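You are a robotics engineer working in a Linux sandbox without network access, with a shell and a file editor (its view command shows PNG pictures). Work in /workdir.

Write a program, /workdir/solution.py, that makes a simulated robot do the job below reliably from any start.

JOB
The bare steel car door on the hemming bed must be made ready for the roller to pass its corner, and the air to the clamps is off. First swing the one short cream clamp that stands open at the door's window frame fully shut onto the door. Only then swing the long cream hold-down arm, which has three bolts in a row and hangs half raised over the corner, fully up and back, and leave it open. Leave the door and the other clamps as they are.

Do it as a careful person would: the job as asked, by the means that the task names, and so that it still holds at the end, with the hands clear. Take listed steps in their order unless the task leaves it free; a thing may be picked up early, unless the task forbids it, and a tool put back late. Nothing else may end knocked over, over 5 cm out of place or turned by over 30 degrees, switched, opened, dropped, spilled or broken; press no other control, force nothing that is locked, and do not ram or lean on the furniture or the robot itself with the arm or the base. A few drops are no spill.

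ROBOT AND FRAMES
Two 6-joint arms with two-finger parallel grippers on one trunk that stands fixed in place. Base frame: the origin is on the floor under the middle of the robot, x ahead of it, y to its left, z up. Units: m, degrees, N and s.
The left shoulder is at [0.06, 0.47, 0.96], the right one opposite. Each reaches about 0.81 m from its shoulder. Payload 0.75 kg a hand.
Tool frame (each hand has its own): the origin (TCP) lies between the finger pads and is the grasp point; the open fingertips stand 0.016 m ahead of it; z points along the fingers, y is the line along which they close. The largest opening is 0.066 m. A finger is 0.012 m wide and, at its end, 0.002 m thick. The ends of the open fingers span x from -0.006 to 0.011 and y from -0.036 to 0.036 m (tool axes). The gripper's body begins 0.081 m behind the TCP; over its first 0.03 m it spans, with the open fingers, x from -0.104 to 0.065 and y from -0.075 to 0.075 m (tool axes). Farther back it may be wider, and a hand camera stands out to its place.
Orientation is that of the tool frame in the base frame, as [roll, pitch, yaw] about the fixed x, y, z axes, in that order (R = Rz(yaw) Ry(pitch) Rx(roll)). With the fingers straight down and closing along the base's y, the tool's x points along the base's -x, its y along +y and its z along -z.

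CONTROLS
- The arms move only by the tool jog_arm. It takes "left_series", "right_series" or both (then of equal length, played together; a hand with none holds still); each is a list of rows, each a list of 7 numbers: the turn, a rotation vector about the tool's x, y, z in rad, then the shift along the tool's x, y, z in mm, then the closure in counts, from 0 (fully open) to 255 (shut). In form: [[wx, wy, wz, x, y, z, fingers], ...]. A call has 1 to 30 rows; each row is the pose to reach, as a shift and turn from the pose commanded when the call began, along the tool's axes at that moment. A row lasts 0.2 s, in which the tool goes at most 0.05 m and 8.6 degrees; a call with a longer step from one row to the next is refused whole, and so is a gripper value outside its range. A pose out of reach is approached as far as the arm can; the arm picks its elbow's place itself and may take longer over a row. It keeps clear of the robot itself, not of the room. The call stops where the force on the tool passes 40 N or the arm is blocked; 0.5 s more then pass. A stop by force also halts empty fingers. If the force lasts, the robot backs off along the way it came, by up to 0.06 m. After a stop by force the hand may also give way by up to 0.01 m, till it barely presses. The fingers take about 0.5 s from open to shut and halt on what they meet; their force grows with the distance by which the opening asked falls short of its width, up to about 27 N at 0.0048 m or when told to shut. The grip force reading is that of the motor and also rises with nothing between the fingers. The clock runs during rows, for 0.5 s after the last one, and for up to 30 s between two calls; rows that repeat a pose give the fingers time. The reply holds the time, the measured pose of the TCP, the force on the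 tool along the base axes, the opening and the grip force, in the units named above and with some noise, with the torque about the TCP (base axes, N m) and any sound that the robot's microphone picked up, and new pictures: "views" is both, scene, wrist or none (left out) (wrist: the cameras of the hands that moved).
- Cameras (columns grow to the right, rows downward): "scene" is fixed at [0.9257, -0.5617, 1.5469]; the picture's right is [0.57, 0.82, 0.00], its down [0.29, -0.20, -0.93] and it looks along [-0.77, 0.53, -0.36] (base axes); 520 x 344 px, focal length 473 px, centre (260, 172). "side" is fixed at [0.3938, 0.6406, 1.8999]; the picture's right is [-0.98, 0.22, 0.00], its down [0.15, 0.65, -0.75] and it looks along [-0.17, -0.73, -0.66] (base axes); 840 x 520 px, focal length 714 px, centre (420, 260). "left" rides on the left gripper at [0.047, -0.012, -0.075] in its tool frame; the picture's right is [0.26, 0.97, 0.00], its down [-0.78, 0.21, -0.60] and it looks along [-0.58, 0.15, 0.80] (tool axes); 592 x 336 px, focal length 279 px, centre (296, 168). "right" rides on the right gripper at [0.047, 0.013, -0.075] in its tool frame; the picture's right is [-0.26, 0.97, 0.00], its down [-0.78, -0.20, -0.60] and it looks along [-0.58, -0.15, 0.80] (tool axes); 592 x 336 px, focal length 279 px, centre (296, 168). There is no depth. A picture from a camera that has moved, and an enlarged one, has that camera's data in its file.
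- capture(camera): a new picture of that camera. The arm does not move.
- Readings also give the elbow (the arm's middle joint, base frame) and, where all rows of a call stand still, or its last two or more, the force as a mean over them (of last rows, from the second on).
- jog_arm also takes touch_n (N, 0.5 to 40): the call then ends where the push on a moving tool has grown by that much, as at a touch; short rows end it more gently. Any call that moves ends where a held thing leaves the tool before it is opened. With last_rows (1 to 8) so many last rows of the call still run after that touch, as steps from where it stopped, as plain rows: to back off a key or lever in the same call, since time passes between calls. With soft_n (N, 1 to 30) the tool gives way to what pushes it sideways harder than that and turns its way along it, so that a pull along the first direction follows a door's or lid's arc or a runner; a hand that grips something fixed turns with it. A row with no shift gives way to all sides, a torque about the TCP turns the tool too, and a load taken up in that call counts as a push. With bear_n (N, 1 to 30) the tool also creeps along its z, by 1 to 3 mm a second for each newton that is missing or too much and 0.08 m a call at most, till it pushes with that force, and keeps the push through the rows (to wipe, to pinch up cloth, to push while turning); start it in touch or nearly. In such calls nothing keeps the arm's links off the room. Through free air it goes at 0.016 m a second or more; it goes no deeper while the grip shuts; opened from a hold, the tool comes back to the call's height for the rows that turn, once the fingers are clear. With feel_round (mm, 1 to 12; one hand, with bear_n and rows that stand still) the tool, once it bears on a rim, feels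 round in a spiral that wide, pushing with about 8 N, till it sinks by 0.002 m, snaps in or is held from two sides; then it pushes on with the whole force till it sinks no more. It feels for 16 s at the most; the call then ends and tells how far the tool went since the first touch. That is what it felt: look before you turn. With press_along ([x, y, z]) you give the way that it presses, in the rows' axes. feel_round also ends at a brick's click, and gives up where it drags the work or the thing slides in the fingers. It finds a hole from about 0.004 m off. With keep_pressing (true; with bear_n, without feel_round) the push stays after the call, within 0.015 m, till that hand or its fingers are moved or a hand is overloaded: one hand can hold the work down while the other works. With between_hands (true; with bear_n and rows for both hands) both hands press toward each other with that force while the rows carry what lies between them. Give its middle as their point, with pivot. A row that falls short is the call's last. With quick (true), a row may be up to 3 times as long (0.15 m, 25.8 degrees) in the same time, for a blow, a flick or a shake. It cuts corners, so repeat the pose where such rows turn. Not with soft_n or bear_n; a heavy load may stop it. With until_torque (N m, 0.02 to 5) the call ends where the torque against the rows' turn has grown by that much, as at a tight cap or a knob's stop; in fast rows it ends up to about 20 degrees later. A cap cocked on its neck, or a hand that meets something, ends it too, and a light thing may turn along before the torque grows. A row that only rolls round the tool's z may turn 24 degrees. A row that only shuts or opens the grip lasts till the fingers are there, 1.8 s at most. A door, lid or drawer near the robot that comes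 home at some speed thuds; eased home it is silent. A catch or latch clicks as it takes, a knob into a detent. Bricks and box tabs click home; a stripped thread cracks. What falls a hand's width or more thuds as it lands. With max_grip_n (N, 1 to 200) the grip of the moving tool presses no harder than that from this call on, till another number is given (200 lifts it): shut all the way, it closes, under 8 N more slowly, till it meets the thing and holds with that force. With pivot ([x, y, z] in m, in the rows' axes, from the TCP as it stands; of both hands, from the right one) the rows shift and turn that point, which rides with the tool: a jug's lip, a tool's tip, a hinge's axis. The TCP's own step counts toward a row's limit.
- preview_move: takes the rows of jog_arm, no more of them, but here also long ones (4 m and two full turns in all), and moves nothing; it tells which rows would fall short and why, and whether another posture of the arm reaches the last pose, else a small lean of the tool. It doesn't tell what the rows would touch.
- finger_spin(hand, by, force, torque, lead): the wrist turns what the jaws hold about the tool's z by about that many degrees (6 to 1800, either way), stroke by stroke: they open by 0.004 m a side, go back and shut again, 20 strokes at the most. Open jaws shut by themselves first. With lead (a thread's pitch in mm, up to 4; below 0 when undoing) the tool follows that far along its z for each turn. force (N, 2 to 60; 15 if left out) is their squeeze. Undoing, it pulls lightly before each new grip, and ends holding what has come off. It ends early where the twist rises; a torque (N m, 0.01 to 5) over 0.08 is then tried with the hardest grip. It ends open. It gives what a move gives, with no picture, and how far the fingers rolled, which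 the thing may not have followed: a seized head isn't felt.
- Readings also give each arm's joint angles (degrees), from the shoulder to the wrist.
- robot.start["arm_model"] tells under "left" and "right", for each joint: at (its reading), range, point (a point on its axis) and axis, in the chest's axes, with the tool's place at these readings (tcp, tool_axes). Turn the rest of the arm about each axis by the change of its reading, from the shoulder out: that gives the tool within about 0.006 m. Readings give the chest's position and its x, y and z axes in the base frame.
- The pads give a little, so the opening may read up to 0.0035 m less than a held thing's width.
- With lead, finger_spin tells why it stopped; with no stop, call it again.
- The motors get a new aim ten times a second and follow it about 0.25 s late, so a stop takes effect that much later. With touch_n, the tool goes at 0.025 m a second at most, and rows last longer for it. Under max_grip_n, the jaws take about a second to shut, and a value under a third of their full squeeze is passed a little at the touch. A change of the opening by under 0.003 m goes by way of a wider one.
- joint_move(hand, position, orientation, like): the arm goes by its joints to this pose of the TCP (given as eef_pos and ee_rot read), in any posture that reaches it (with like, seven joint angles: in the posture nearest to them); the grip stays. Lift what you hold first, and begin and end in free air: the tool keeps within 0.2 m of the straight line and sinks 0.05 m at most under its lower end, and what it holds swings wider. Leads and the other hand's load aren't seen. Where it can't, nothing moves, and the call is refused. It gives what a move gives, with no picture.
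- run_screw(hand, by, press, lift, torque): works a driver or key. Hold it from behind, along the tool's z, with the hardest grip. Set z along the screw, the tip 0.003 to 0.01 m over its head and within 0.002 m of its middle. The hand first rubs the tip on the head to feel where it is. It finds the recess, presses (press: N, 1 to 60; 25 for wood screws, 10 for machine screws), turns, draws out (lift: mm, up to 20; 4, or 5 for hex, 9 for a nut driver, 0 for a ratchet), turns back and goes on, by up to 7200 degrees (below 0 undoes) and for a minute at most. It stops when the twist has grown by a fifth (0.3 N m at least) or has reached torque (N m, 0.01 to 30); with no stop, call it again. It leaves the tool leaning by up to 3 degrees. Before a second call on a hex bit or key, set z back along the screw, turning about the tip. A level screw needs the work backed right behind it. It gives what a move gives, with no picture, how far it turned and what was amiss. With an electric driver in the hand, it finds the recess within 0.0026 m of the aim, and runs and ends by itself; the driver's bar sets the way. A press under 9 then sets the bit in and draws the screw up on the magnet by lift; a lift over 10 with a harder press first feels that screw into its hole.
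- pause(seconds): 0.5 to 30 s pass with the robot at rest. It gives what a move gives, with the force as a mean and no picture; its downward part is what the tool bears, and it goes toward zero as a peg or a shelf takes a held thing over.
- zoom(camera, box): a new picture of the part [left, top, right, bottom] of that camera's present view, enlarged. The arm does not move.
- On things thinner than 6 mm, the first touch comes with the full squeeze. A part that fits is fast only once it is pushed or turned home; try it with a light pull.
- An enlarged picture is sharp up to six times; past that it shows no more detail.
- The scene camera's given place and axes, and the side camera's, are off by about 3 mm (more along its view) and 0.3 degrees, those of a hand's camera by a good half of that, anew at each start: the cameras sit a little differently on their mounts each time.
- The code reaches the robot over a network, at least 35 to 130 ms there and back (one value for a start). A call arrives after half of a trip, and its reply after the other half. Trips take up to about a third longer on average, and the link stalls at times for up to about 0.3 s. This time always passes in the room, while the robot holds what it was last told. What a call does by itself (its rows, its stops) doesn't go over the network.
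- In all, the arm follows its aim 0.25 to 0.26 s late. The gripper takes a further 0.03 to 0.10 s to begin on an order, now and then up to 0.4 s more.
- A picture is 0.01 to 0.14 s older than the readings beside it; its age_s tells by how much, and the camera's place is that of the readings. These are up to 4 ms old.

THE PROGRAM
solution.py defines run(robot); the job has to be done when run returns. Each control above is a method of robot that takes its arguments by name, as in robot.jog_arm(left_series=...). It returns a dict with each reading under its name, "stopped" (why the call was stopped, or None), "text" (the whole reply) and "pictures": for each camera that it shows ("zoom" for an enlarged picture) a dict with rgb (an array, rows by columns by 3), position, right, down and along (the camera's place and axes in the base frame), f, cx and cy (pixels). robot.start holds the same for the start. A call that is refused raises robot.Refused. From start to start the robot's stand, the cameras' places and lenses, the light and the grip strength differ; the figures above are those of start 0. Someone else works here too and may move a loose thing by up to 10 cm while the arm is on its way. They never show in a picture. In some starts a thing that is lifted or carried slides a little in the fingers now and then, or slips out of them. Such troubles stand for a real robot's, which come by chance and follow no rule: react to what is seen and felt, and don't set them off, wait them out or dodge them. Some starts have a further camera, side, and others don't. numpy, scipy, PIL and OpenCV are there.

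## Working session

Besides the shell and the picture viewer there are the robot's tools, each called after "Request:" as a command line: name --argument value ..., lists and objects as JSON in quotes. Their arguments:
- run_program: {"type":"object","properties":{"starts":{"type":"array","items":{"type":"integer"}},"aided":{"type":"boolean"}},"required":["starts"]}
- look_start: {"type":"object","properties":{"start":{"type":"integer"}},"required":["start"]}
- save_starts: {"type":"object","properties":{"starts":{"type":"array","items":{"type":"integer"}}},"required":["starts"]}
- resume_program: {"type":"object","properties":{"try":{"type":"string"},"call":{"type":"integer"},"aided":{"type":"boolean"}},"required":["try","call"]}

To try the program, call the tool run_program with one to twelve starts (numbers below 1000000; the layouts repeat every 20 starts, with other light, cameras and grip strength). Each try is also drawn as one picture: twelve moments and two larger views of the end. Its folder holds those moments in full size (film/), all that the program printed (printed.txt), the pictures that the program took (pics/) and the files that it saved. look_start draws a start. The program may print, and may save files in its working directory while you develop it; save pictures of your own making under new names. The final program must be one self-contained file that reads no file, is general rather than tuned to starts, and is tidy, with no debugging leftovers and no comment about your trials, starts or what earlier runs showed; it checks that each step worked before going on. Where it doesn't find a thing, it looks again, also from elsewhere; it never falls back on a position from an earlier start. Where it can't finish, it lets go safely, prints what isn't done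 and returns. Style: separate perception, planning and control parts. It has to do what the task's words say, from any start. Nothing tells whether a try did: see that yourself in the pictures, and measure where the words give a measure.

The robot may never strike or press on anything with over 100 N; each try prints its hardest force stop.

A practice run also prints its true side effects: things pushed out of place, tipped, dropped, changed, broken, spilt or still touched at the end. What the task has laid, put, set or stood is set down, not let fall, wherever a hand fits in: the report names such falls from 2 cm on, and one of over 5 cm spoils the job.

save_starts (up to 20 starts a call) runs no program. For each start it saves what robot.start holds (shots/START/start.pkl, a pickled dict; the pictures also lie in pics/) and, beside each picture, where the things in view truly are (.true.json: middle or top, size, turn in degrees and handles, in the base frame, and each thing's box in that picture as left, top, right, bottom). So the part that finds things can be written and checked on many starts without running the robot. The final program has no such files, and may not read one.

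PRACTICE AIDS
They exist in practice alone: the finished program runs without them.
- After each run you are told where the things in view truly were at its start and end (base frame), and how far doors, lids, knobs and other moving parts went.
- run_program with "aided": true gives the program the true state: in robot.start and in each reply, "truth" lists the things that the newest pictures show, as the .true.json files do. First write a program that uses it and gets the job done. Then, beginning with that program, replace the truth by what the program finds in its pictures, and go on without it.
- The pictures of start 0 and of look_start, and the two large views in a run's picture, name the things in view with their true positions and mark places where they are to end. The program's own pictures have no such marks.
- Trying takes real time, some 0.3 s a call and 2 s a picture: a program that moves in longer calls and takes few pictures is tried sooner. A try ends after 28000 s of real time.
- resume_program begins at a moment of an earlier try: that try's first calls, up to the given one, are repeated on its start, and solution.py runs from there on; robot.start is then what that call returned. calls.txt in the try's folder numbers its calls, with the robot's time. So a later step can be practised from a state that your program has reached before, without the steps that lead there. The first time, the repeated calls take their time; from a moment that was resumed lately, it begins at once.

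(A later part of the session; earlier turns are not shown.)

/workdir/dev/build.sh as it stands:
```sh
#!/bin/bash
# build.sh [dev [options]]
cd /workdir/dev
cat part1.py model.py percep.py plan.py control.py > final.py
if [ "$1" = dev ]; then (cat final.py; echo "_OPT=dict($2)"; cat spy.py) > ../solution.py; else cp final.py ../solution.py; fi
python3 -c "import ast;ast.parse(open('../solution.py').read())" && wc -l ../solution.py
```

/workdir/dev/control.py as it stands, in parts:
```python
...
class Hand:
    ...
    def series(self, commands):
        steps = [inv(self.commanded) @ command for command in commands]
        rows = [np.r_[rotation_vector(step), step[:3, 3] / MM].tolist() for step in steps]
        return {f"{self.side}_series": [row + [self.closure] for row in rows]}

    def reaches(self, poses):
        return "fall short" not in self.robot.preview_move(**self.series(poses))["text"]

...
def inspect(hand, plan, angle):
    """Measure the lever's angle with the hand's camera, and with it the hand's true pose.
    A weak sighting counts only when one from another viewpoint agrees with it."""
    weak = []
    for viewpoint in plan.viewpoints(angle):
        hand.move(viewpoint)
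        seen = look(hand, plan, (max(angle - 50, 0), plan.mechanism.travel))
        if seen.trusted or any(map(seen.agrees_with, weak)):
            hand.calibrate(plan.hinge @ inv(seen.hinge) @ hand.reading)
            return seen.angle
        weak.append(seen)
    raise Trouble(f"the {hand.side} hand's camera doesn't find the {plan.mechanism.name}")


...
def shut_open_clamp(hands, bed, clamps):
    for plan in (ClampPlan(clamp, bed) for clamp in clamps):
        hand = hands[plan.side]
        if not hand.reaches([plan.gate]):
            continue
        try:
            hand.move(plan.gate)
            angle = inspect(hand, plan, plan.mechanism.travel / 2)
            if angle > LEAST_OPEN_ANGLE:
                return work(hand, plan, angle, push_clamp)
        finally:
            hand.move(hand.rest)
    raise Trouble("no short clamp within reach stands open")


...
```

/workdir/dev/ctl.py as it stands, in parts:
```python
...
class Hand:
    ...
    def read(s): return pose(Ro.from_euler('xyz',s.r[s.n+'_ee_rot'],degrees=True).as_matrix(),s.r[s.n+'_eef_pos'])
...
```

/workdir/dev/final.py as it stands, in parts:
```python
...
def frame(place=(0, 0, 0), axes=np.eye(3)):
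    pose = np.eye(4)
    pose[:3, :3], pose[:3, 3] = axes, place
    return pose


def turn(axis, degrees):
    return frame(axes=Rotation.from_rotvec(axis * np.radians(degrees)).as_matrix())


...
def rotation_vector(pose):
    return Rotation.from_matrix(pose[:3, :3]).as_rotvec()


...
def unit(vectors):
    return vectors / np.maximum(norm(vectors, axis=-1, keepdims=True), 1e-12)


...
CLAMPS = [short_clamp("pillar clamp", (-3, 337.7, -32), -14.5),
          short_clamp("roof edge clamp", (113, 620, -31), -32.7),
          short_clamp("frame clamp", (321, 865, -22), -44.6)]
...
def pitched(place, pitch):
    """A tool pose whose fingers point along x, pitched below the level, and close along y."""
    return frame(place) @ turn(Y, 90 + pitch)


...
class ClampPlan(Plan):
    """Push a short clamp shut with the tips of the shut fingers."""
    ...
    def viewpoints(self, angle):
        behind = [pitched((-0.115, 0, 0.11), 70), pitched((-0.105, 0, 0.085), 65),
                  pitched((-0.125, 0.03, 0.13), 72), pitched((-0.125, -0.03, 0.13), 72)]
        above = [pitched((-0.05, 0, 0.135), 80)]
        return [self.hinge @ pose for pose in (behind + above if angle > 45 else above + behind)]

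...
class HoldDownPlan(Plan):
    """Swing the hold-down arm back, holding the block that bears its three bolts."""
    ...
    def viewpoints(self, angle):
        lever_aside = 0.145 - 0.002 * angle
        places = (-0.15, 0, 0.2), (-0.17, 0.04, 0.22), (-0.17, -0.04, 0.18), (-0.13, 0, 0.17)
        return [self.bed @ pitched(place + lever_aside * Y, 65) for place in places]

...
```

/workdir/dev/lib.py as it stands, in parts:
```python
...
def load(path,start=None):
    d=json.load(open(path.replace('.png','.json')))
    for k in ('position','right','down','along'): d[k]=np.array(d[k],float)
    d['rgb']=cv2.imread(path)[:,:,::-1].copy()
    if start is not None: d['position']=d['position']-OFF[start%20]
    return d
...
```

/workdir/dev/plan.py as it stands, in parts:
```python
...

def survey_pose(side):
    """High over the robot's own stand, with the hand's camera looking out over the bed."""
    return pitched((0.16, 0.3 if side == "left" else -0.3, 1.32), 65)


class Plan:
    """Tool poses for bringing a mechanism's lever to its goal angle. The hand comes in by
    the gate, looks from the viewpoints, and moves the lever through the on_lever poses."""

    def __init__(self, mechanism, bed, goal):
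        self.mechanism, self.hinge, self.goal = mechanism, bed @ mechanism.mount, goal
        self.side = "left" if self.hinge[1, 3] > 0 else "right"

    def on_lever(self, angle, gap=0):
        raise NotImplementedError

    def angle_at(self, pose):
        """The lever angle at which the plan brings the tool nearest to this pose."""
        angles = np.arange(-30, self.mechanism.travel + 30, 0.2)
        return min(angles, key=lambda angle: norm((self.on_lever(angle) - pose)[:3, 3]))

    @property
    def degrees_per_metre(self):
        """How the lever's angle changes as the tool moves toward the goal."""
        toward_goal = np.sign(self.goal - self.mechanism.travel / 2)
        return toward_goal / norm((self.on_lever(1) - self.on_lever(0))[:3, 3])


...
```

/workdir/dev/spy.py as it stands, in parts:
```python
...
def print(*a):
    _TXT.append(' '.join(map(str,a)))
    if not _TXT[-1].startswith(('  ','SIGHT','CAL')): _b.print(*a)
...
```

```bash
cd /workdir/dev; cat > ik.py <<'E'
import sys,pickle,json,glob; sys.path.insert(0,'.')
from final import *
from scipy.optimize import least_squares
np.set_printoptions(precision=1,suppress=True,linewidth=200)
S=pickle.load(open('../shots/0/start.pkl','rb'))
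def fk(side,q):
    m=S['arm_model'][side]; T=np.eye(4)
    for i in range(7):
        ax=np.array(m['axis'][i]); 
        if norm(ax)<.5: continue
        p=np.array(m['point'][i]); T=T@frame(p)@turn(unit(ax),q[i]-m['at'][i])@frame(-p)
    return frame((0,0,0.96))@T@frame(m['tcp'],np.array(m['tool_axes']).T)
def ik(side,P,q0=None):
    m=S['arm_model'][side]; q0=np.array(m['at'] if q0 is None else q0,float)
    def r(q):
        T=fk(side,q); return np.r_[(T-P)[:3,3]*1000,np.degrees(rotation_vector(T@inv(P)))*3,q[2]]
    s=least_squares(r,q0); return s.x,norm(s.fun)
def margin(side,q):
    R=np.array(S['arm_model'][side]['range']); d=np.minimum(q-R[:,0],R[:,1]-q); d[2]=999; return d.min(),int(d.argmin())
if __name__=='__main__':
    for pl,pt,yaw in [((0.16,-0.3,1.32),65,0),((0.19,-0.327,1.234),65,0),((0.2,-0.4,1.27),55,0),((0.2,-0.4,1.27),55,30),((0.22,-0.42,1.28),50,30),((0.2,-0.33,1.26),55,0)]:
        P=frame(pl)@turn(Z,yaw)@pitched((0,0,0),pt); q,e=ik('right',P); print(pl,pt,yaw,q,'%.1f'%e,margin('right',q))
E
python3 ik.py; cat ../shots/0/pics/000_side.true.json 2>/dev/null | head -50; ls ../shots/0 ../shots/0/pics; cat ../runs/010_start7/trace.txt | head -70
```

```text
(0.16, -0.3, 1.32) 65 0 [ 84.7 -14.1  -0.   52.3 -35.4 133.5  58.1] 0.0 (np.float64(-7.455909662027807), 5)
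(0.19, -0.327, 1.234) 65 0 [ 72.3 -30.3   0.   86.7 -25.9 113.2  59.7] 0.0 (np.float64(12.765554712918885), 5)
(0.2, -0.4, 1.27) 55 0 [ 69.9 -39.5   0.   86.6 -36.3 114.5  49. ] 0.0 (np.float64(11.504118727539122), 5)
(0.2, -0.4, 1.27) 55 30 [ 17.4 -43.9   0.   87.8   7.3 101.7  -8.9] 0.0 (np.float64(24.280205219333737), 5)
(0.22, -0.42, 1.28) 50 30 [-16.  -42.9   0.   87.7  28.4 103.3 -31.5] 0.0 (np.float64(22.734292362605714), 5)
(0.2, -0.33, 1.26) 55 0 [ 79.7 -30.6  -0.   84.9 -37.8 113.3  60.3] 0.0 (np.float64(12.74654009047407), 5)
{"time_s": 0.0, "things": [{"name": "pillar clamp", "centre": [0.334, 0.064, 1.01], "handles": [[0.323, 0.066, 1.044]], "moves": "turns", "axis": [-0.25, -0.97, 0.0], "pivot": [0.347, 0.06, 0.972], "now": 100.0, "shut_open": [0.0, 100.0], "box": [352, 428, 389, 488]}, {"name": "long hold-down arm", "centre": [0.396, -0.248, 1.138], "handles": [[0.405, -0.257, 1.171]], "moves": "turns", "axis": [1.0, 0.0, 0.0], "pivot": [0.35, -0.277, 1.004], "now": 56.0, "shut_open": [0.0, 95.0], "box": [240, 213, 330, 315]}, {"name": "roof edge clamp", "centre": [0.496, 0.322, 0.979], "handles": [[0.527, 0.303, 0.984]], "moves": "turns", "axis": [-0.54, -0.84, 0.0], "pivot": [0.463, 0.343, 0.973], "now": -0.2, "shut_open": [0.0, 100.0]}, {"name": "left guide roller", "centre": [0.15, 0.775, 0.993], "moves": "turns", "axis": [-0.24, -0.95, -0.19], "pivot": [0.15, 0.775, 0.993], "now": -0.0, "shut_open": [0.0, 360.0]}, {"name": "left guide roller", "centre": [0.09, 0.75, 0.982], "moves": "turns", "axis": [-0.24, -0.95, -0.19], "pivot": [0.09, 0.75, 0.982], "now": 0.0, "shut_open": [0.0, 360.0]}, {"name": "left guide roller", "centre": [0.03, 0.744, 0.974], "moves": "turns", "axis": [-0.24, -0.95, -0.19], "pivot": [0.03, 0.744, 0.974], "now": 0.0, "shut_open":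 [0.0, 360.0]}, {"name": "frame clamp", "centre": [0.699, 0.56, 0.988], "handles": [[0.724, 0.535, 0.993]], "moves": "turns", "axis": [-0.7, -0.71, 0.0], "pivot": [0.671, 0.588, 0.982], "now": -0.2, "shut_open": [0.0, 100.0]}]}../shots/0:
pics
start.pkl

../shots/0/pics:
000_left.json
000_left.png
000_left.true.json
000_right.json
000_right.png
000_right.true.json
000_scene.json
000_scene.png
000_scene.true.json
000_side.json
000_side.png
000_side.true.json
SIGHT long h fixed ang 56.1 true 56.0 m 0.69 ev 320 OK hinge [ 402.7 -228.7  996.2] moved [-2.5  4.9  2.7] [0.  0.1 0.1] 3.6s
SIGHT pillar fixed ang 99.9 true 100.0 m 0.81 ev 146 OK hinge [400.3 108.5 963.7] moved [ 1.  -0.5 -0.6] [ 0.1  0.  -0.4] 2.0s
SIGHT roof e fixed ang 0.0 true None m 0.74 ev 150 OK hinge [517.3 391.6 964.2] moved [ 2.3  0.2 -1. ] [0.1 0.  0.2] 3.3s
  l follow<move<shut_open_clamp  n14 t 13.7 at [ 291.1  138.7 1127. ] err [-1.7  2.3 -2.2] [0.8 0.1 0. ] F 14 [-5.3 11.1 -7.6] w65.8 
  l follow<move<inspect          n4  t 15.1 at [ 290.3  136.6 1062.1] err [  2.3  -1.1 -12.1] [1.8 0.7 0.1] F 19 [  9.2 -15.1   6. ] w65.8 
SIGHT pillar hand ang 100.0 true 100.0 m 0.69 ev 140 OK hinge [392.7 100.1 975.8] moved [-6.7 -9.  11.6] [-2.4 -0.  -0.1] 5.6s
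CAL left [  6.6   5.2 -10.2] [-2.2  0.6  0.7]
  l follow<move<push_clamp       n5  t 19.8 at [ 322.6  121.  1040.1] err [  2.6  -1.5 -12. ] [2.2 0.5 0. ] F 18 [  7.7 -15.8   4.3] w65.8 
  l grip<push_clamp<work         n3  t 22.9 at [ 321.6  121.4 1040.2] err [  1.6  -1.1 -11.9] [1.8 0.4 0.1] F 9 [ 3.9 -7.4 -2.2] w0.1 
  l follow<move<push_clamp       n5  t 24.5 at [ 337.8  117.8 1054.2] err [-1.2  0.2 -1.3] [ 0.7 -0.2  0. ] F 15 [-5.9 12.5 -5. ] w0.1 
  l follow<swing<push_clamp      n12 t 27.5 at [ 386.1  103.4 1064.6] err [-5.9 -0.6 -1.5] [ 0.4  0.  -0.3] F 23 [-15.4  16.1  -5.4] w0.1 
      angle 74.2 off [-0.1 -2.1 -1.6]
  l follow<swing<push_clamp      n10 t 30.1 at [ 424.2   93.7 1053.9] err [-5.4 -2.1  0. ] [ 0.3  0.  -0.2] F 23 [-15.3  16.   -6.3] w0.1 
      angle 43.6 off [-1.2 -2.  -2.1]
  l follow<swing<push_clamp      n10 t 32.7 at [ 452.6   87.  1028. ] err [-3.9 -3.3  3.3] [ 0.2 -0.5 -0.6] F 20 [-14.8  12.9  -4.5] w0.1 
      angle 14.0 off [-0.8 -1.4 -0.4]
  l follow<swing<push_clamp      n2  t 33.7 at [ 456.2   86.6 1021.9] err [-3.9 -3.8  4.4] [ 0.1 -0.6 -0.4] F 16 [-12.6   9.1  -0.7] w0.1 
      angle 8.8 off [-0.6 -0.9 -0.3]
  l follow<swing<push_clamp      n1  t 34.5 at [ 458.2   86.6 1018.4] err [-3.4 -4.   4.7] [-0.  -0.6 -0.1] F 19 [-14.2  12.3  -1.7] w0.1 
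      angle 5.8 off [-0.4 -0.4 -0.1]
  l follow<swing<push_clamp      n1  t 35.5 at [ 459.3   87.2 1015.5] err [-3.6 -3.3  5.6] [-0.1 -0.7 -0.4] F 17 [-13.   10.7   1.3] w0.1 
      angle 3.6 off [-0.6  0.5 -0.3]
  l follow<swing<push_clamp      n1  t 36.2 at [ 460.4   87.  1013. ] err [-3.4 -2.9  6.9] [-0.1 -0.9 -0.2] F 13 [-10.    7.6   2.3] w0.1 
      angle 1.6 off [-0.4  0.6 -0.3]
  l follow<swing<push_clamp      n1  t 37.0 at [ 461.9   86.7 1012.6] err [-2.6 -2.6 10.4] [-0.3 -1.3 -0.2] F 23 [-17.4  15.1   1.3] w0.1 
      angle 0.8 off [0.8 0.7 0.3]
  l follow<swing<push_clamp      n1  t 37.9 at [ 463.3   86.2 1012.6] err [-1.7 -2.5 14.3] [-0.7 -1.2 -0.5] F 21 [-14.7  13.    6.5] w0.1 
      angle 0.6 off [2.1 0.5 0.6]
  l follow<swing<push_clamp      n1  t 38.7 at [ 463.4   86.2 1012.6] err [-1.9 -2.1 18.3] [-0.8 -1.6 -0.4] F 20 [-13.3   9.3  11.1] w0.1 
      angle 0.6 off [2.2 0.6 0.6]
  l follow<swing<push_clamp      n2  t 39.7 at [ 463.4   86.  1012.7] err [ 0.3 -2.4  5.5] [-0.2 -0.4 -0.2] F 22 [  8.2 -11.8  17. ] w0.1 
  l follow<move<push_clamp       n9  t 42.1 at [ 463.5   87.4 1108.2] err [-0.6 -1.2 -1.1] [0.6 0.4 0.2] F 35 [-20.9  22.1 -16.5] w0.1 
  l grip<push_clamp<work         n3  t 43.6 at [ 465.1   86.7 1103.1] err [ 1.  -1.9 -6.2] [ 1.   0.4 -0.1] F 20 [ 11.  -12.1  11.1] w65.5 
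  l follow<move<inspect          n7  t 45.6 at [ 349.4  114.  1095.1] err [  4.5  -4.9 -14.2] [1.8 0.5 0. ] F 24 [ 14.4 -17.7   6.5] w65.5 
  l follow<move<inspect          n3  t 46.8 at [ 343.9  116.6 1102. ] err [  3.1  -4.1 -18.7] [ 2.3  1.  -0. ] F 9 [ 1.1 -0.7 -8.7] w65.5 
SIGHT pillar hand ang -0.6 true 0.1 m 0.66 ev 167 OK hinge [395.6  99.  975.7] moved [2.8 0.2 0.7] [-0.  -0.7 -0.1] 2.3s
CAL left [  5.5   4.9 -10.2] [-2.1  1.4  0.5]
  l follow<move<shut_open_clamp  n15 t 53.5 at [ 213.7  470.3 1177.6] err [ 2.5  0.2 -1.9] [0.2 0.2 0.1] F 9 [ 7.6 -1.6  4.9] w65.5 
  r follow<move<open_hold_down   n8  t 55.6 at [ 241.2 -330.1 1221.3] err [-1.6 -1.2 -4.9] [-0.8 -0.   0.4] F 12 [ -0.5  -3.9 -11.5] w66.0 
  r follow<move<inspect          n7  t 57.6 at [ 251.4 -198.2 1193.6] err [-1.3 -2.2 -2.6] [-1.  -0.  -0.1] F 18 [ -3.  -12.6 -13. ] w66.0 
SIGHT long h hand ang 56.3 true 55.6 m 0.61 ev 277 OK hinge [ 378.5 -213.3  995.3] moved [-24.2  15.4  -0.9] [ 3.6  2.5 -2.1] 3.4s
CAL right [15.1 -8.1 -6. ] [ 2.4 -2.5 -3.4]
  r follow<move<raise_hold_down  n7  t 64.2 at [ 369.4 -155.2 1226.5] err [-2.4  2.9 -2.7] [-0.4 -0.   0.3] F 32 [-10.8 -23.3 -19.8] w66.0 
SIGHT long h hand ang 56.3 true 55.6 m 0.60 ev 110 OK hinge [ 392.7 -209.   995.1] moved [13.6 -4.1 -2.6] [-0.6 -0.8  1.5] 1.6s
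CAL right [ 6. -6. -3.] [ 2.6 -1.2 -2.2]
  r follow<move<raise_hold_down  n7  t 68.5 at [ 408.9 -158.4 1202.9] err [  0.6   8.3 -13.2] [-1.9  1.   0.1] F 18 [ 5.6 16.5  4.8] w66.0 
  r follow<move<raise_hold_down  n4  t 69.9 at [ 409.4 -164.  1209.9] err [  1.5   9.4 -16.8] [-2.4  0.8  0.4] F 8 [-0.2  1.3 -7.6] w66.0 
  r follow<move<raise_hold_down  n7  t 71.9 at [ 442.9 -181.1 1211.1] err [-1.6  1.1 -2.3] [-0.6  0.1  0. ] F 7 [-5.2 -4.2 -1.8] w66.0 
  r follow<move<raise_hold_down  n4  t 73.3 at [ 444.9 -177.5 1205.8] err [-1.3  0.3 -0.9] [-0.6  0.3  0.1] F 8 [-5.  -6.6 -1.1] w66.0 
  r grip<raise_hold_down<work    n3  t 75.8 at [ 445.2 -176.4 1205.5] err [-1.   1.4 -1.2] [-0.4  0.   0. ] F 4 [-1.5 -3.3  0.6] w28.2 
  r follow<swing<raise_hold_down n10 t 78.4 at [ 444.6 -200.  1210.3] err [-1.7 17.4 -1.7] [-2.  -0.8  2.1] F 31 [10.3 24.7 15.1] w28.8 
      angle 63.2 off [0.2 0.4 3.3]
  r follow<swing<raise_hold_down n10 t 81.0 at [ 444.  -248.6 1213.3] err [-2.3  8.6  3.7] [-0.9 -0.8  1.2] F 20 [ 2.8 14.4 13.8] w28.2 
      angle 76.2 off [-1.1  1.1  6.6]
  r follow<swing<raise_hold_down n10 t 83.6 at [ 443.8 -294.7 1206.7] err [-2.6  1.2  7.1] [ 0.3 -0.7 -0. ] F 16 [-4.8  6.5 13.6] w28.2 
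      angle 88.6 off [-3.2  1.3 10.2]
  r follow<swing<raise_hold_down n4  t 85.0 at [ 444.  -311.8 1201.8] err [-2.4 -1.1  8.2] [ 0.7 -0.6 -0.4] F 15 [-6.2  3.9 12.8] w28.1 
      angle 93.2 off [-4.7  1.2 11.5]
  r follow<swing<raise_hold_down n1  t 85.8 at [ 444.1 -315.4 1200.6] err [-2.3 -1.   8.7] [ 0.5 -0.8 -0.6] F 14 [-6.6  2.8 12. ] w28.1 
      angle 94.0 off [-5.6  1.1 11.5]
  r follow<swing<raise_hold_down n1  t 86.6 at [ 444.1 -320.2 1198.5] err [-2.3 -2.2  8.3] [ 0.5 -0.8 -1. ] F 14 [-6.6  2.1 12.3] w28.1 
      angle 95.4 off [-5.8  1.1 11.6]
  r follow<swing<raise_hold_down n1  t 87.5 at [ 444.3 -322.6 1197.8] err [-2.1 -1.1  9.4] [ 0.6 -1.1 -0.5] F 14 [-4.1  3.9 12.7] w28.2 
      angle 96.0 off [-6.3  0.9 11.9]
  r follow<swing<raise_hold_down n1  t 88.3 at [ 444.4 -323.1 1198.1] err [-2.   2.  11.6] [ 0.3 -1.4  0.1] F 18 [ 0.7  8.5 15.8] w28.6 
      angle 96.2 off [-6.1  0.8 12.5]
  r follow<swing<raise_hold_down n1  t 89.3 at [ 444.5 -324.1 1198.7] err [-1.9  4.5 14.2] [ 0.1 -2.1  1.1] F 21 [ 5.7 11.8 16.5] w28.6 
      angle 96.4 off [-6.5  0.7 13.4]
  r follow<swing<raise_hold_down n1  t 90.1 at [ 444.6 -324.5 1198.8] err [-1.8  7.5 16.3] [-0.5 -2.5  1.4] F 28 [10.3 15.  21.8] w28.8 
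      angle 96.4 off [-6.9  0.6 13.5]
```

```bash
cd /workdir/dev; cat > ik2.py <<'E'
from ik import *
beds={}
for st in list(range(20))+list(range(100,120)):
    th={}
    for f in glob.glob(f'../shots/{st}/pics/*.true.json'):
        for t in json.load(open(f))['things']: th[t['name']]=t
    a=th.get('long hold-down arm')
    if not a: print(st,'no arm'); continue
    ax=np.array(a['axis']); 
    bed=frame(a['pivot'])@turn(Z,np.degrees(np.arctan2(ax[1],ax[0])))
    opn=[n for n,t in th.items() if 'clamp' in n and t['now']>50]
    beds[st]=(bed,a['now'],opn)
    if st<20: print(st,np.array(a['pivot'])*1000,ax,a['now'],opn)
import collections
W=collections.defaultdict(list)
for st,(bed,ang,opn) in beds.items():
    if st>=20: continue
    p=HoldDownPlan(bed)
    W['gate'].append(margin('right',ik('right',p.gate)[0])[0])
    for a in (ang,95):
        for i,v in enumerate(p.viewpoints(a)): W[f'arm v{i} {"half" if a<90 else "open"}'].append(margin('right',ik('right',v)[0])[0])
    c=ClampPlan(CLAMPS[0],bed)
    W['cgate'].append(margin(c.side,ik(c.side,c.gate)[0])[0])
    for i,v in enumerate(c.viewpoints(100)): W[f'clamp v{i}'].append(margin(c.side,ik(c.side,v)[0])[0])
for k,v in W.items(): print(k,np.min(v).round(1),np.median(v).round(1))
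for side,pl,yaw in [('right',(0.19,-0.36,1.24),20),('left',(0.19,0.36,1.24),-45),('left',(0.19,0.3,1.24),-50)]:
    P=frame(pl)@turn(Z,yaw)@pitched((0,0,0),65); q,e=ik(side,P); print(side,q,e,margin(side,q))
E
OMP_NUM_THREADS=1 python3 ik2.py
```

```text
0 [ 350. -277. 1004.] [1. 0. 0.] 56.0 ['pillar clamp']
1 [ 400. -227. 1004.] [1. 0. 0.] 56.0 ['pillar clamp']
2 [ 350. -227. 1004.] [1. 0. 0.] 56.0 ['pillar clamp']
3 [ 350. -277. 1004.] [1. 0. 0.] 56.0 ['pillar clamp']
4 [ 400. -227. 1004.] [1. 0. 0.] 56.0 ['pillar clamp']
5 [ 350. -227. 1004.] [1. 0. 0.] 56.0 ['pillar clamp']
6 [ 350. -277. 1004.] [1. 0. 0.] 56.0 ['pillar clamp']
7 [ 400. -227. 1004.] [1. 0. 0.] 56.0 ['pillar clamp']
8 [ 350. -227. 1004.] [1. 0. 0.] 56.0 ['pillar clamp']
9 [ 400. -227. 1004.] [1. 0. 0.] 56.0 ['pillar clamp']
10 [ 350. -227. 1004.] [1. 0. 0.] 56.0 ['pillar clamp']
11 [ 400. -227. 1004.] [1. 0. 0.] 56.0 ['pillar clamp']
12 [ 350. -227. 1004.] [1. 0. 0.] 56.0 ['pillar clamp']
13 [ 400. -227. 1004.] [1. 0. 0.] 56.0 ['pillar clamp']
14 [ 350. -227. 1004.] [1. 0. 0.] 56.0 ['pillar clamp']
15 [ 400. -227. 1004.] [1. 0. 0.] 56.0 ['pillar clamp']
16 [ 350. -227. 1004.] [1. 0. 0.] 56.0 ['pillar clamp']
17 [ 350. -227. 1004.] [1. 0. 0.] 56.0 ['pillar clamp']
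18 [ 350. -227. 1004.] [1. 0. 0.] 56.0 ['pillar clamp']
19 [ 350. -227. 1004.] [1. 0. 0.] 56.0 ['pillar clamp']
gate 12.5 12.8
arm v0 half 19.5 19.7
arm v1 half 12.8 13.5
arm v2 half 20.6 21.5
arm v3 half 26.6 26.9
arm v0 open 19.3 19.8
arm v1 open 13.9 14.4
arm v2 open 18.3 19.8
arm v3 open 27.0 27.2
cgate 33.0 35.8
clamp v0 43.6 45.9
clamp v1 51.5 53.9
clamp v2 40.0 41.7
clamp v3 36.1 39.2
clamp v4 28.0 31.8
right [ 58.  -38.    0.   89.2 -15.8 108.   30.2] 1.400535306932544e-13 (np.float64(17.98375133709675), 5)
left [ 35.6 -39.4   0.   89.7   4.1 105.   -7.5] 6.237704931327597e-13 (np.float64(21.03552965646763), 5)
left [ 54.3 -32.8  -0.   86.7  -1.8 101.2   3.5] 1.870658320000202e-11 (np.float64(24.810010111311485), 5)
```

```bash
cd /workdir/dev; python3 - <<'E'
s=open('plan.py').read()
old=s[s.index('def survey_pose'):s.index('class Plan:')]
new='''def survey_pose(side):
    """Over the robot's own stand, with the hand's camera looking out over the bed."""
    aside, heading = (0.3, -50) if side == "left" else (-0.36, 20)
    return frame((0.19, aside, 1.24)) @ turn(Z, heading) @ pitched((0, 0, 0), 65)


'''
open('plan.py','w').write(s.replace(old,new))
s=open('control.py').read()
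s=s.replace('''    def reaches(self, poses):
        return "fall short" not in self.robot.preview_move(**self.series(poses))["text"]''','''    def reaches(self, pose):
        return "fall short" not in self.robot.preview_move(**self.series([pose]))["text"]''')
s=s.replace("if not hand.reaches([plan.gate]):","if not hand.reaches(plan.gate):")
s=s.replace("    for viewpoint in plan.viewpoints(angle):\n","    for viewpoint in filter(hand.reaches, plan.viewpoints(angle)):\n")
open('control.py','w').write(s)
E
./build.sh dev "nofixed=1,faults=1"
```

```text
912 ../solution.py
```

Request:
run_program --starts '[0,1,2]' --aided true

```text
start 0: the program ran to its end; ended at 76 s after 36 calls; force stops 0; side effects: none; picture: runs/012_start0/film.png
truly, at the start (base frame, m): pillar clamp middle [0.334, 0.064, 1.01], turned to 100.0 degrees (shut 0.0, open 100.0); long hold-down arm middle [0.396, -0.248, 1.138], turned to 56.0 degrees (shut 0.0, open 95.0); roof edge clamp middle [0.496, 0.322, 0.979], turned to -0.2 degrees (shut 0.0, open 100.0); left guide roller middle [0.15, 0.775, 0.993], turned to -0.0 degrees (shut 0.0, open 360.0); left guide roller middle [0.09, 0.75, 0.982], turned to 0.0 degrees (shut 0.0, open 360.0); left guide roller middle [0.03, 0.744, 0.974], turned to 0.0 degrees (shut 0.0, open 360.0); frame clamp middle [0.699, 0.56, 0.988], turned to -0.2 degrees (shut 0.0, open 100.0)
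truly, at the end (base frame, m): pillar clamp middle [0.334, 0.064, 1.01], turned to 100.0 degrees (shut 0.0, open 100.0); long hold-down arm middle [0.396, -0.248, 1.138], turned to 56.0 degrees (shut 0.0, open 95.0); left guide roller middle [0.15, 0.775, 0.993], turned to -0.0 degrees (shut 0.0, open 360.0); roof edge clamp middle [0.496, 0.322, 0.979], turned to -0.2 degrees (shut 0.0, open 100.0); left guide roller middle [0.09, 0.75, 0.982], turned to 0.0 degrees (shut 0.0, open 360.0); left guide roller middle [0.03, 0.744, 0.974], turned to 0.0 degrees (shut 0.0, open 360.0); left guide roller middle [-0.03, 0.737, 0.962], turned to 0.0 degrees (shut 0.0, open 360.0)
truly, parts that move: pillar clamp turns from 0 (shut) to 100 (open) degrees: 100 at the start, 100 to 100 on the way, 100 at the end; long hold-down arm turns from 0 (shut) to 95 (open) degrees: 56 at the start, 56 to 56 on the way, 56 at the end; roof edge clamp turns from 0 (shut) to 100 (open) degrees: -0.2 at the start, -0.2 to -0.2 on the way, -0.2 at the end; left guide roller turns from 0 (shut) to 360 (open) degrees: -0 at the start, -0 to -0 on the way, -0 at the end; left guide roller turns from 0 (shut) to 360 (open) degrees: 0 at the start, 0 to 0 on the way, 0 at the end; left guide roller turns from 0 (shut) to 360 (open) degrees: 0 at the start, 0 to 0 on the way, 0 at the end; frame clamp turns from 0 (shut) to 100 (open) degrees: -0.2 at the start, -0.2 to -0.2 on the way, -0.2 at the end; left guide roller turns from 0 (shut) to 360 (open) degrees: 0 at the start, 0 to 0 on the way, 0 at the end
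Not done: shutting the open clamp and swinging the hold-down arm back (no short clamp within reach stands open).
SUM stops [] Fmax {'left': 29, 'right': 7} sights l55/0.66 p100/0.33 p21/0.50 p25/0.44 p5/0.55 r4/0.53 f-5/0.60

start 1: the program ran to its end; ended at 83 s after 44 calls; force stops 7, the hardest at 58 N; side effects: none; picture: runs/012_start1/film.png
truly, at the start (base frame, m): pillar clamp middle [0.384, 0.114, 1.01], turned to 100.0 degrees (shut 0.0, open 100.0); long hold-down arm middle [0.446, -0.198, 1.138], turned to 56.0 degrees (shut 0.0, open 95.0); roof edge clamp middle [0.546, 0.372, 0.979], turned to -0.2 degrees (shut 0.0, open 100.0); left guide roller middle [0.08, 0.794, 0.974], turned to 0.0 degrees (shut 0.0, open 360.0); right guide roller middle [0.12, -0.83, 0.987], turned to -0.0 degrees (shut 0.0, open 360.0)
truly, at the end (base frame, m): pillar clamp middle [0.384, 0.114, 1.01], turned to 100.0 degrees (shut 0.0, open 100.0); long hold-down arm middle [0.446, -0.198, 1.138], turned to 55.9 degrees (shut 0.0, open 95.0); roof edge clamp middle [0.546, 0.372, 0.979], turned to -0.2 degrees (shut 0.0, open 100.0); left guide roller middle [0.08, 0.794, 0.974], turned to 0.0 degrees (shut 0.0, open 360.0); left guide roller middle [0.02, 0.787, 0.962], turned to 0.0 degrees (shut 0.0, open 360.0)
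truly, parts that move: pillar clamp turns from 0 (shut) to 100 (open) degrees: 100 at the start, 99.6 to 100 on the way, 100 at the end; long hold-down arm turns from 0 (shut) to 95 (open) degrees: 56 at the start, 55.9 to 56 on the way, 55.9 at the end; roof edge clamp turns from 0 (shut) to 100 (open) degrees: -0.2 at the start, -0.2 to -0.2 on the way, -0.2 at the end; left guide roller turns from 0 (shut) to 360 (open) degrees: 0 at the start, 0 to 0 on the way, 0 at the end; right guide roller turns from 0 (shut) to 360 (open) degrees: -0 at the start, -0 to -0 on the way, -0 at the end; left guide roller turns from 0 (shut) to 360 (open) degrees: 0 at the start, 0 to 0 on the way, 0 at the end; left guide roller turns from 0 (shut) to 360 (open) degrees: 0 at the start, 0 to 0 on the way, 0 at the end
FAULT lateral miss
Trouble at the pillar clamp: the left hand fell 0.058 m short of its goal.
Not done: shutting the open clamp and swinging the hold-down arm back (the left hand fell 0.141 m short of its goal).
SUM stops [('left', '_follow2'), ('left', '_follow2'), ('left', '_follow2'), ('left', '_follow2'), ('left', '_follow2'), ('left', '_follow2'), ('left', '_follow2')] Fmax {'left': 28, 'right': 8} sights l57/0.63 p72/0.00 f71/0.00 p100/0.65

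start 2: the program ran to its end; ended at 78 s after 41 calls; force stops 4, the hardest at 61 N; side effects: clamp is still touched; picture: runs/012_start2/film.png
truly, at the start (base frame, m): pillar clamp middle [0.334, 0.114, 1.01], turned to 100.0 degrees (shut 0.0, open 100.0); long hold-down arm middle [0.396, -0.198, 1.138], turned to 56.0 degrees (shut 0.0, open 95.0); roof edge clamp middle [0.496, 0.372, 0.979], turned to -0.2 degrees (shut 0.0, open 100.0); left guide roller middle [0.15, 0.825, 0.993], turned to -0.0 degrees (shut 0.0, open 360.0); left guide roller middle [0.09, 0.8, 0.982], turned to 0.0 degrees (shut 0.0, open 360.0)
truly, at the end (base frame, m): pillar clamp middle [0.334, 0.114, 1.01], turned to 100.0 degrees (shut 0.0, open 100.0); long hold-down arm middle [0.396, -0.198, 1.138], turned to 55.9 degrees (shut 0.0, open 95.0); roof edge clamp middle [0.496, 0.372, 0.979], turned to -0.2 degrees (shut 0.0, open 100.0)
truly, parts that move: pillar clamp turns from 0 (shut) to 100 (open) degrees: 100 at the start, 99 to 100 on the way, 100 at the end; long hold-down arm turns from 0 (shut) to 95 (open) degrees: 56 at the start, 55.9 to 56 on the way, 55.9 at the end; roof edge clamp turns from 0 (shut) to 100 (open) degrees: -0.2 at the start, -0.2 to -0.2 on the way, -0.2 at the end; left guide roller turns from 0 (shut) to 360 (open) degrees: -0 at the start, -0 to -0 on the way, -0 at the end; left guide roller turns from 0 (shut) to 360 (open) degrees: 0 at the start, 0 to 0 on the way, 0 at the end
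FAULT lateral miss
Trouble at the pillar clamp: the left hand fell 0.045 m short of its goal.
Not done: shutting the open clamp and swinging the hold-down arm back (the left hand fell 0.406 m short of its goal).
SUM stops [('left', '_follow2'), ('left', '_follow2'), ('left', '_follow2'), ('left', '_follow2')] Fmax {'left': 29, 'right': 6} sights l55/0.65 p100/0.58 r107/0.09 f71/0.00 p106/0.70
```

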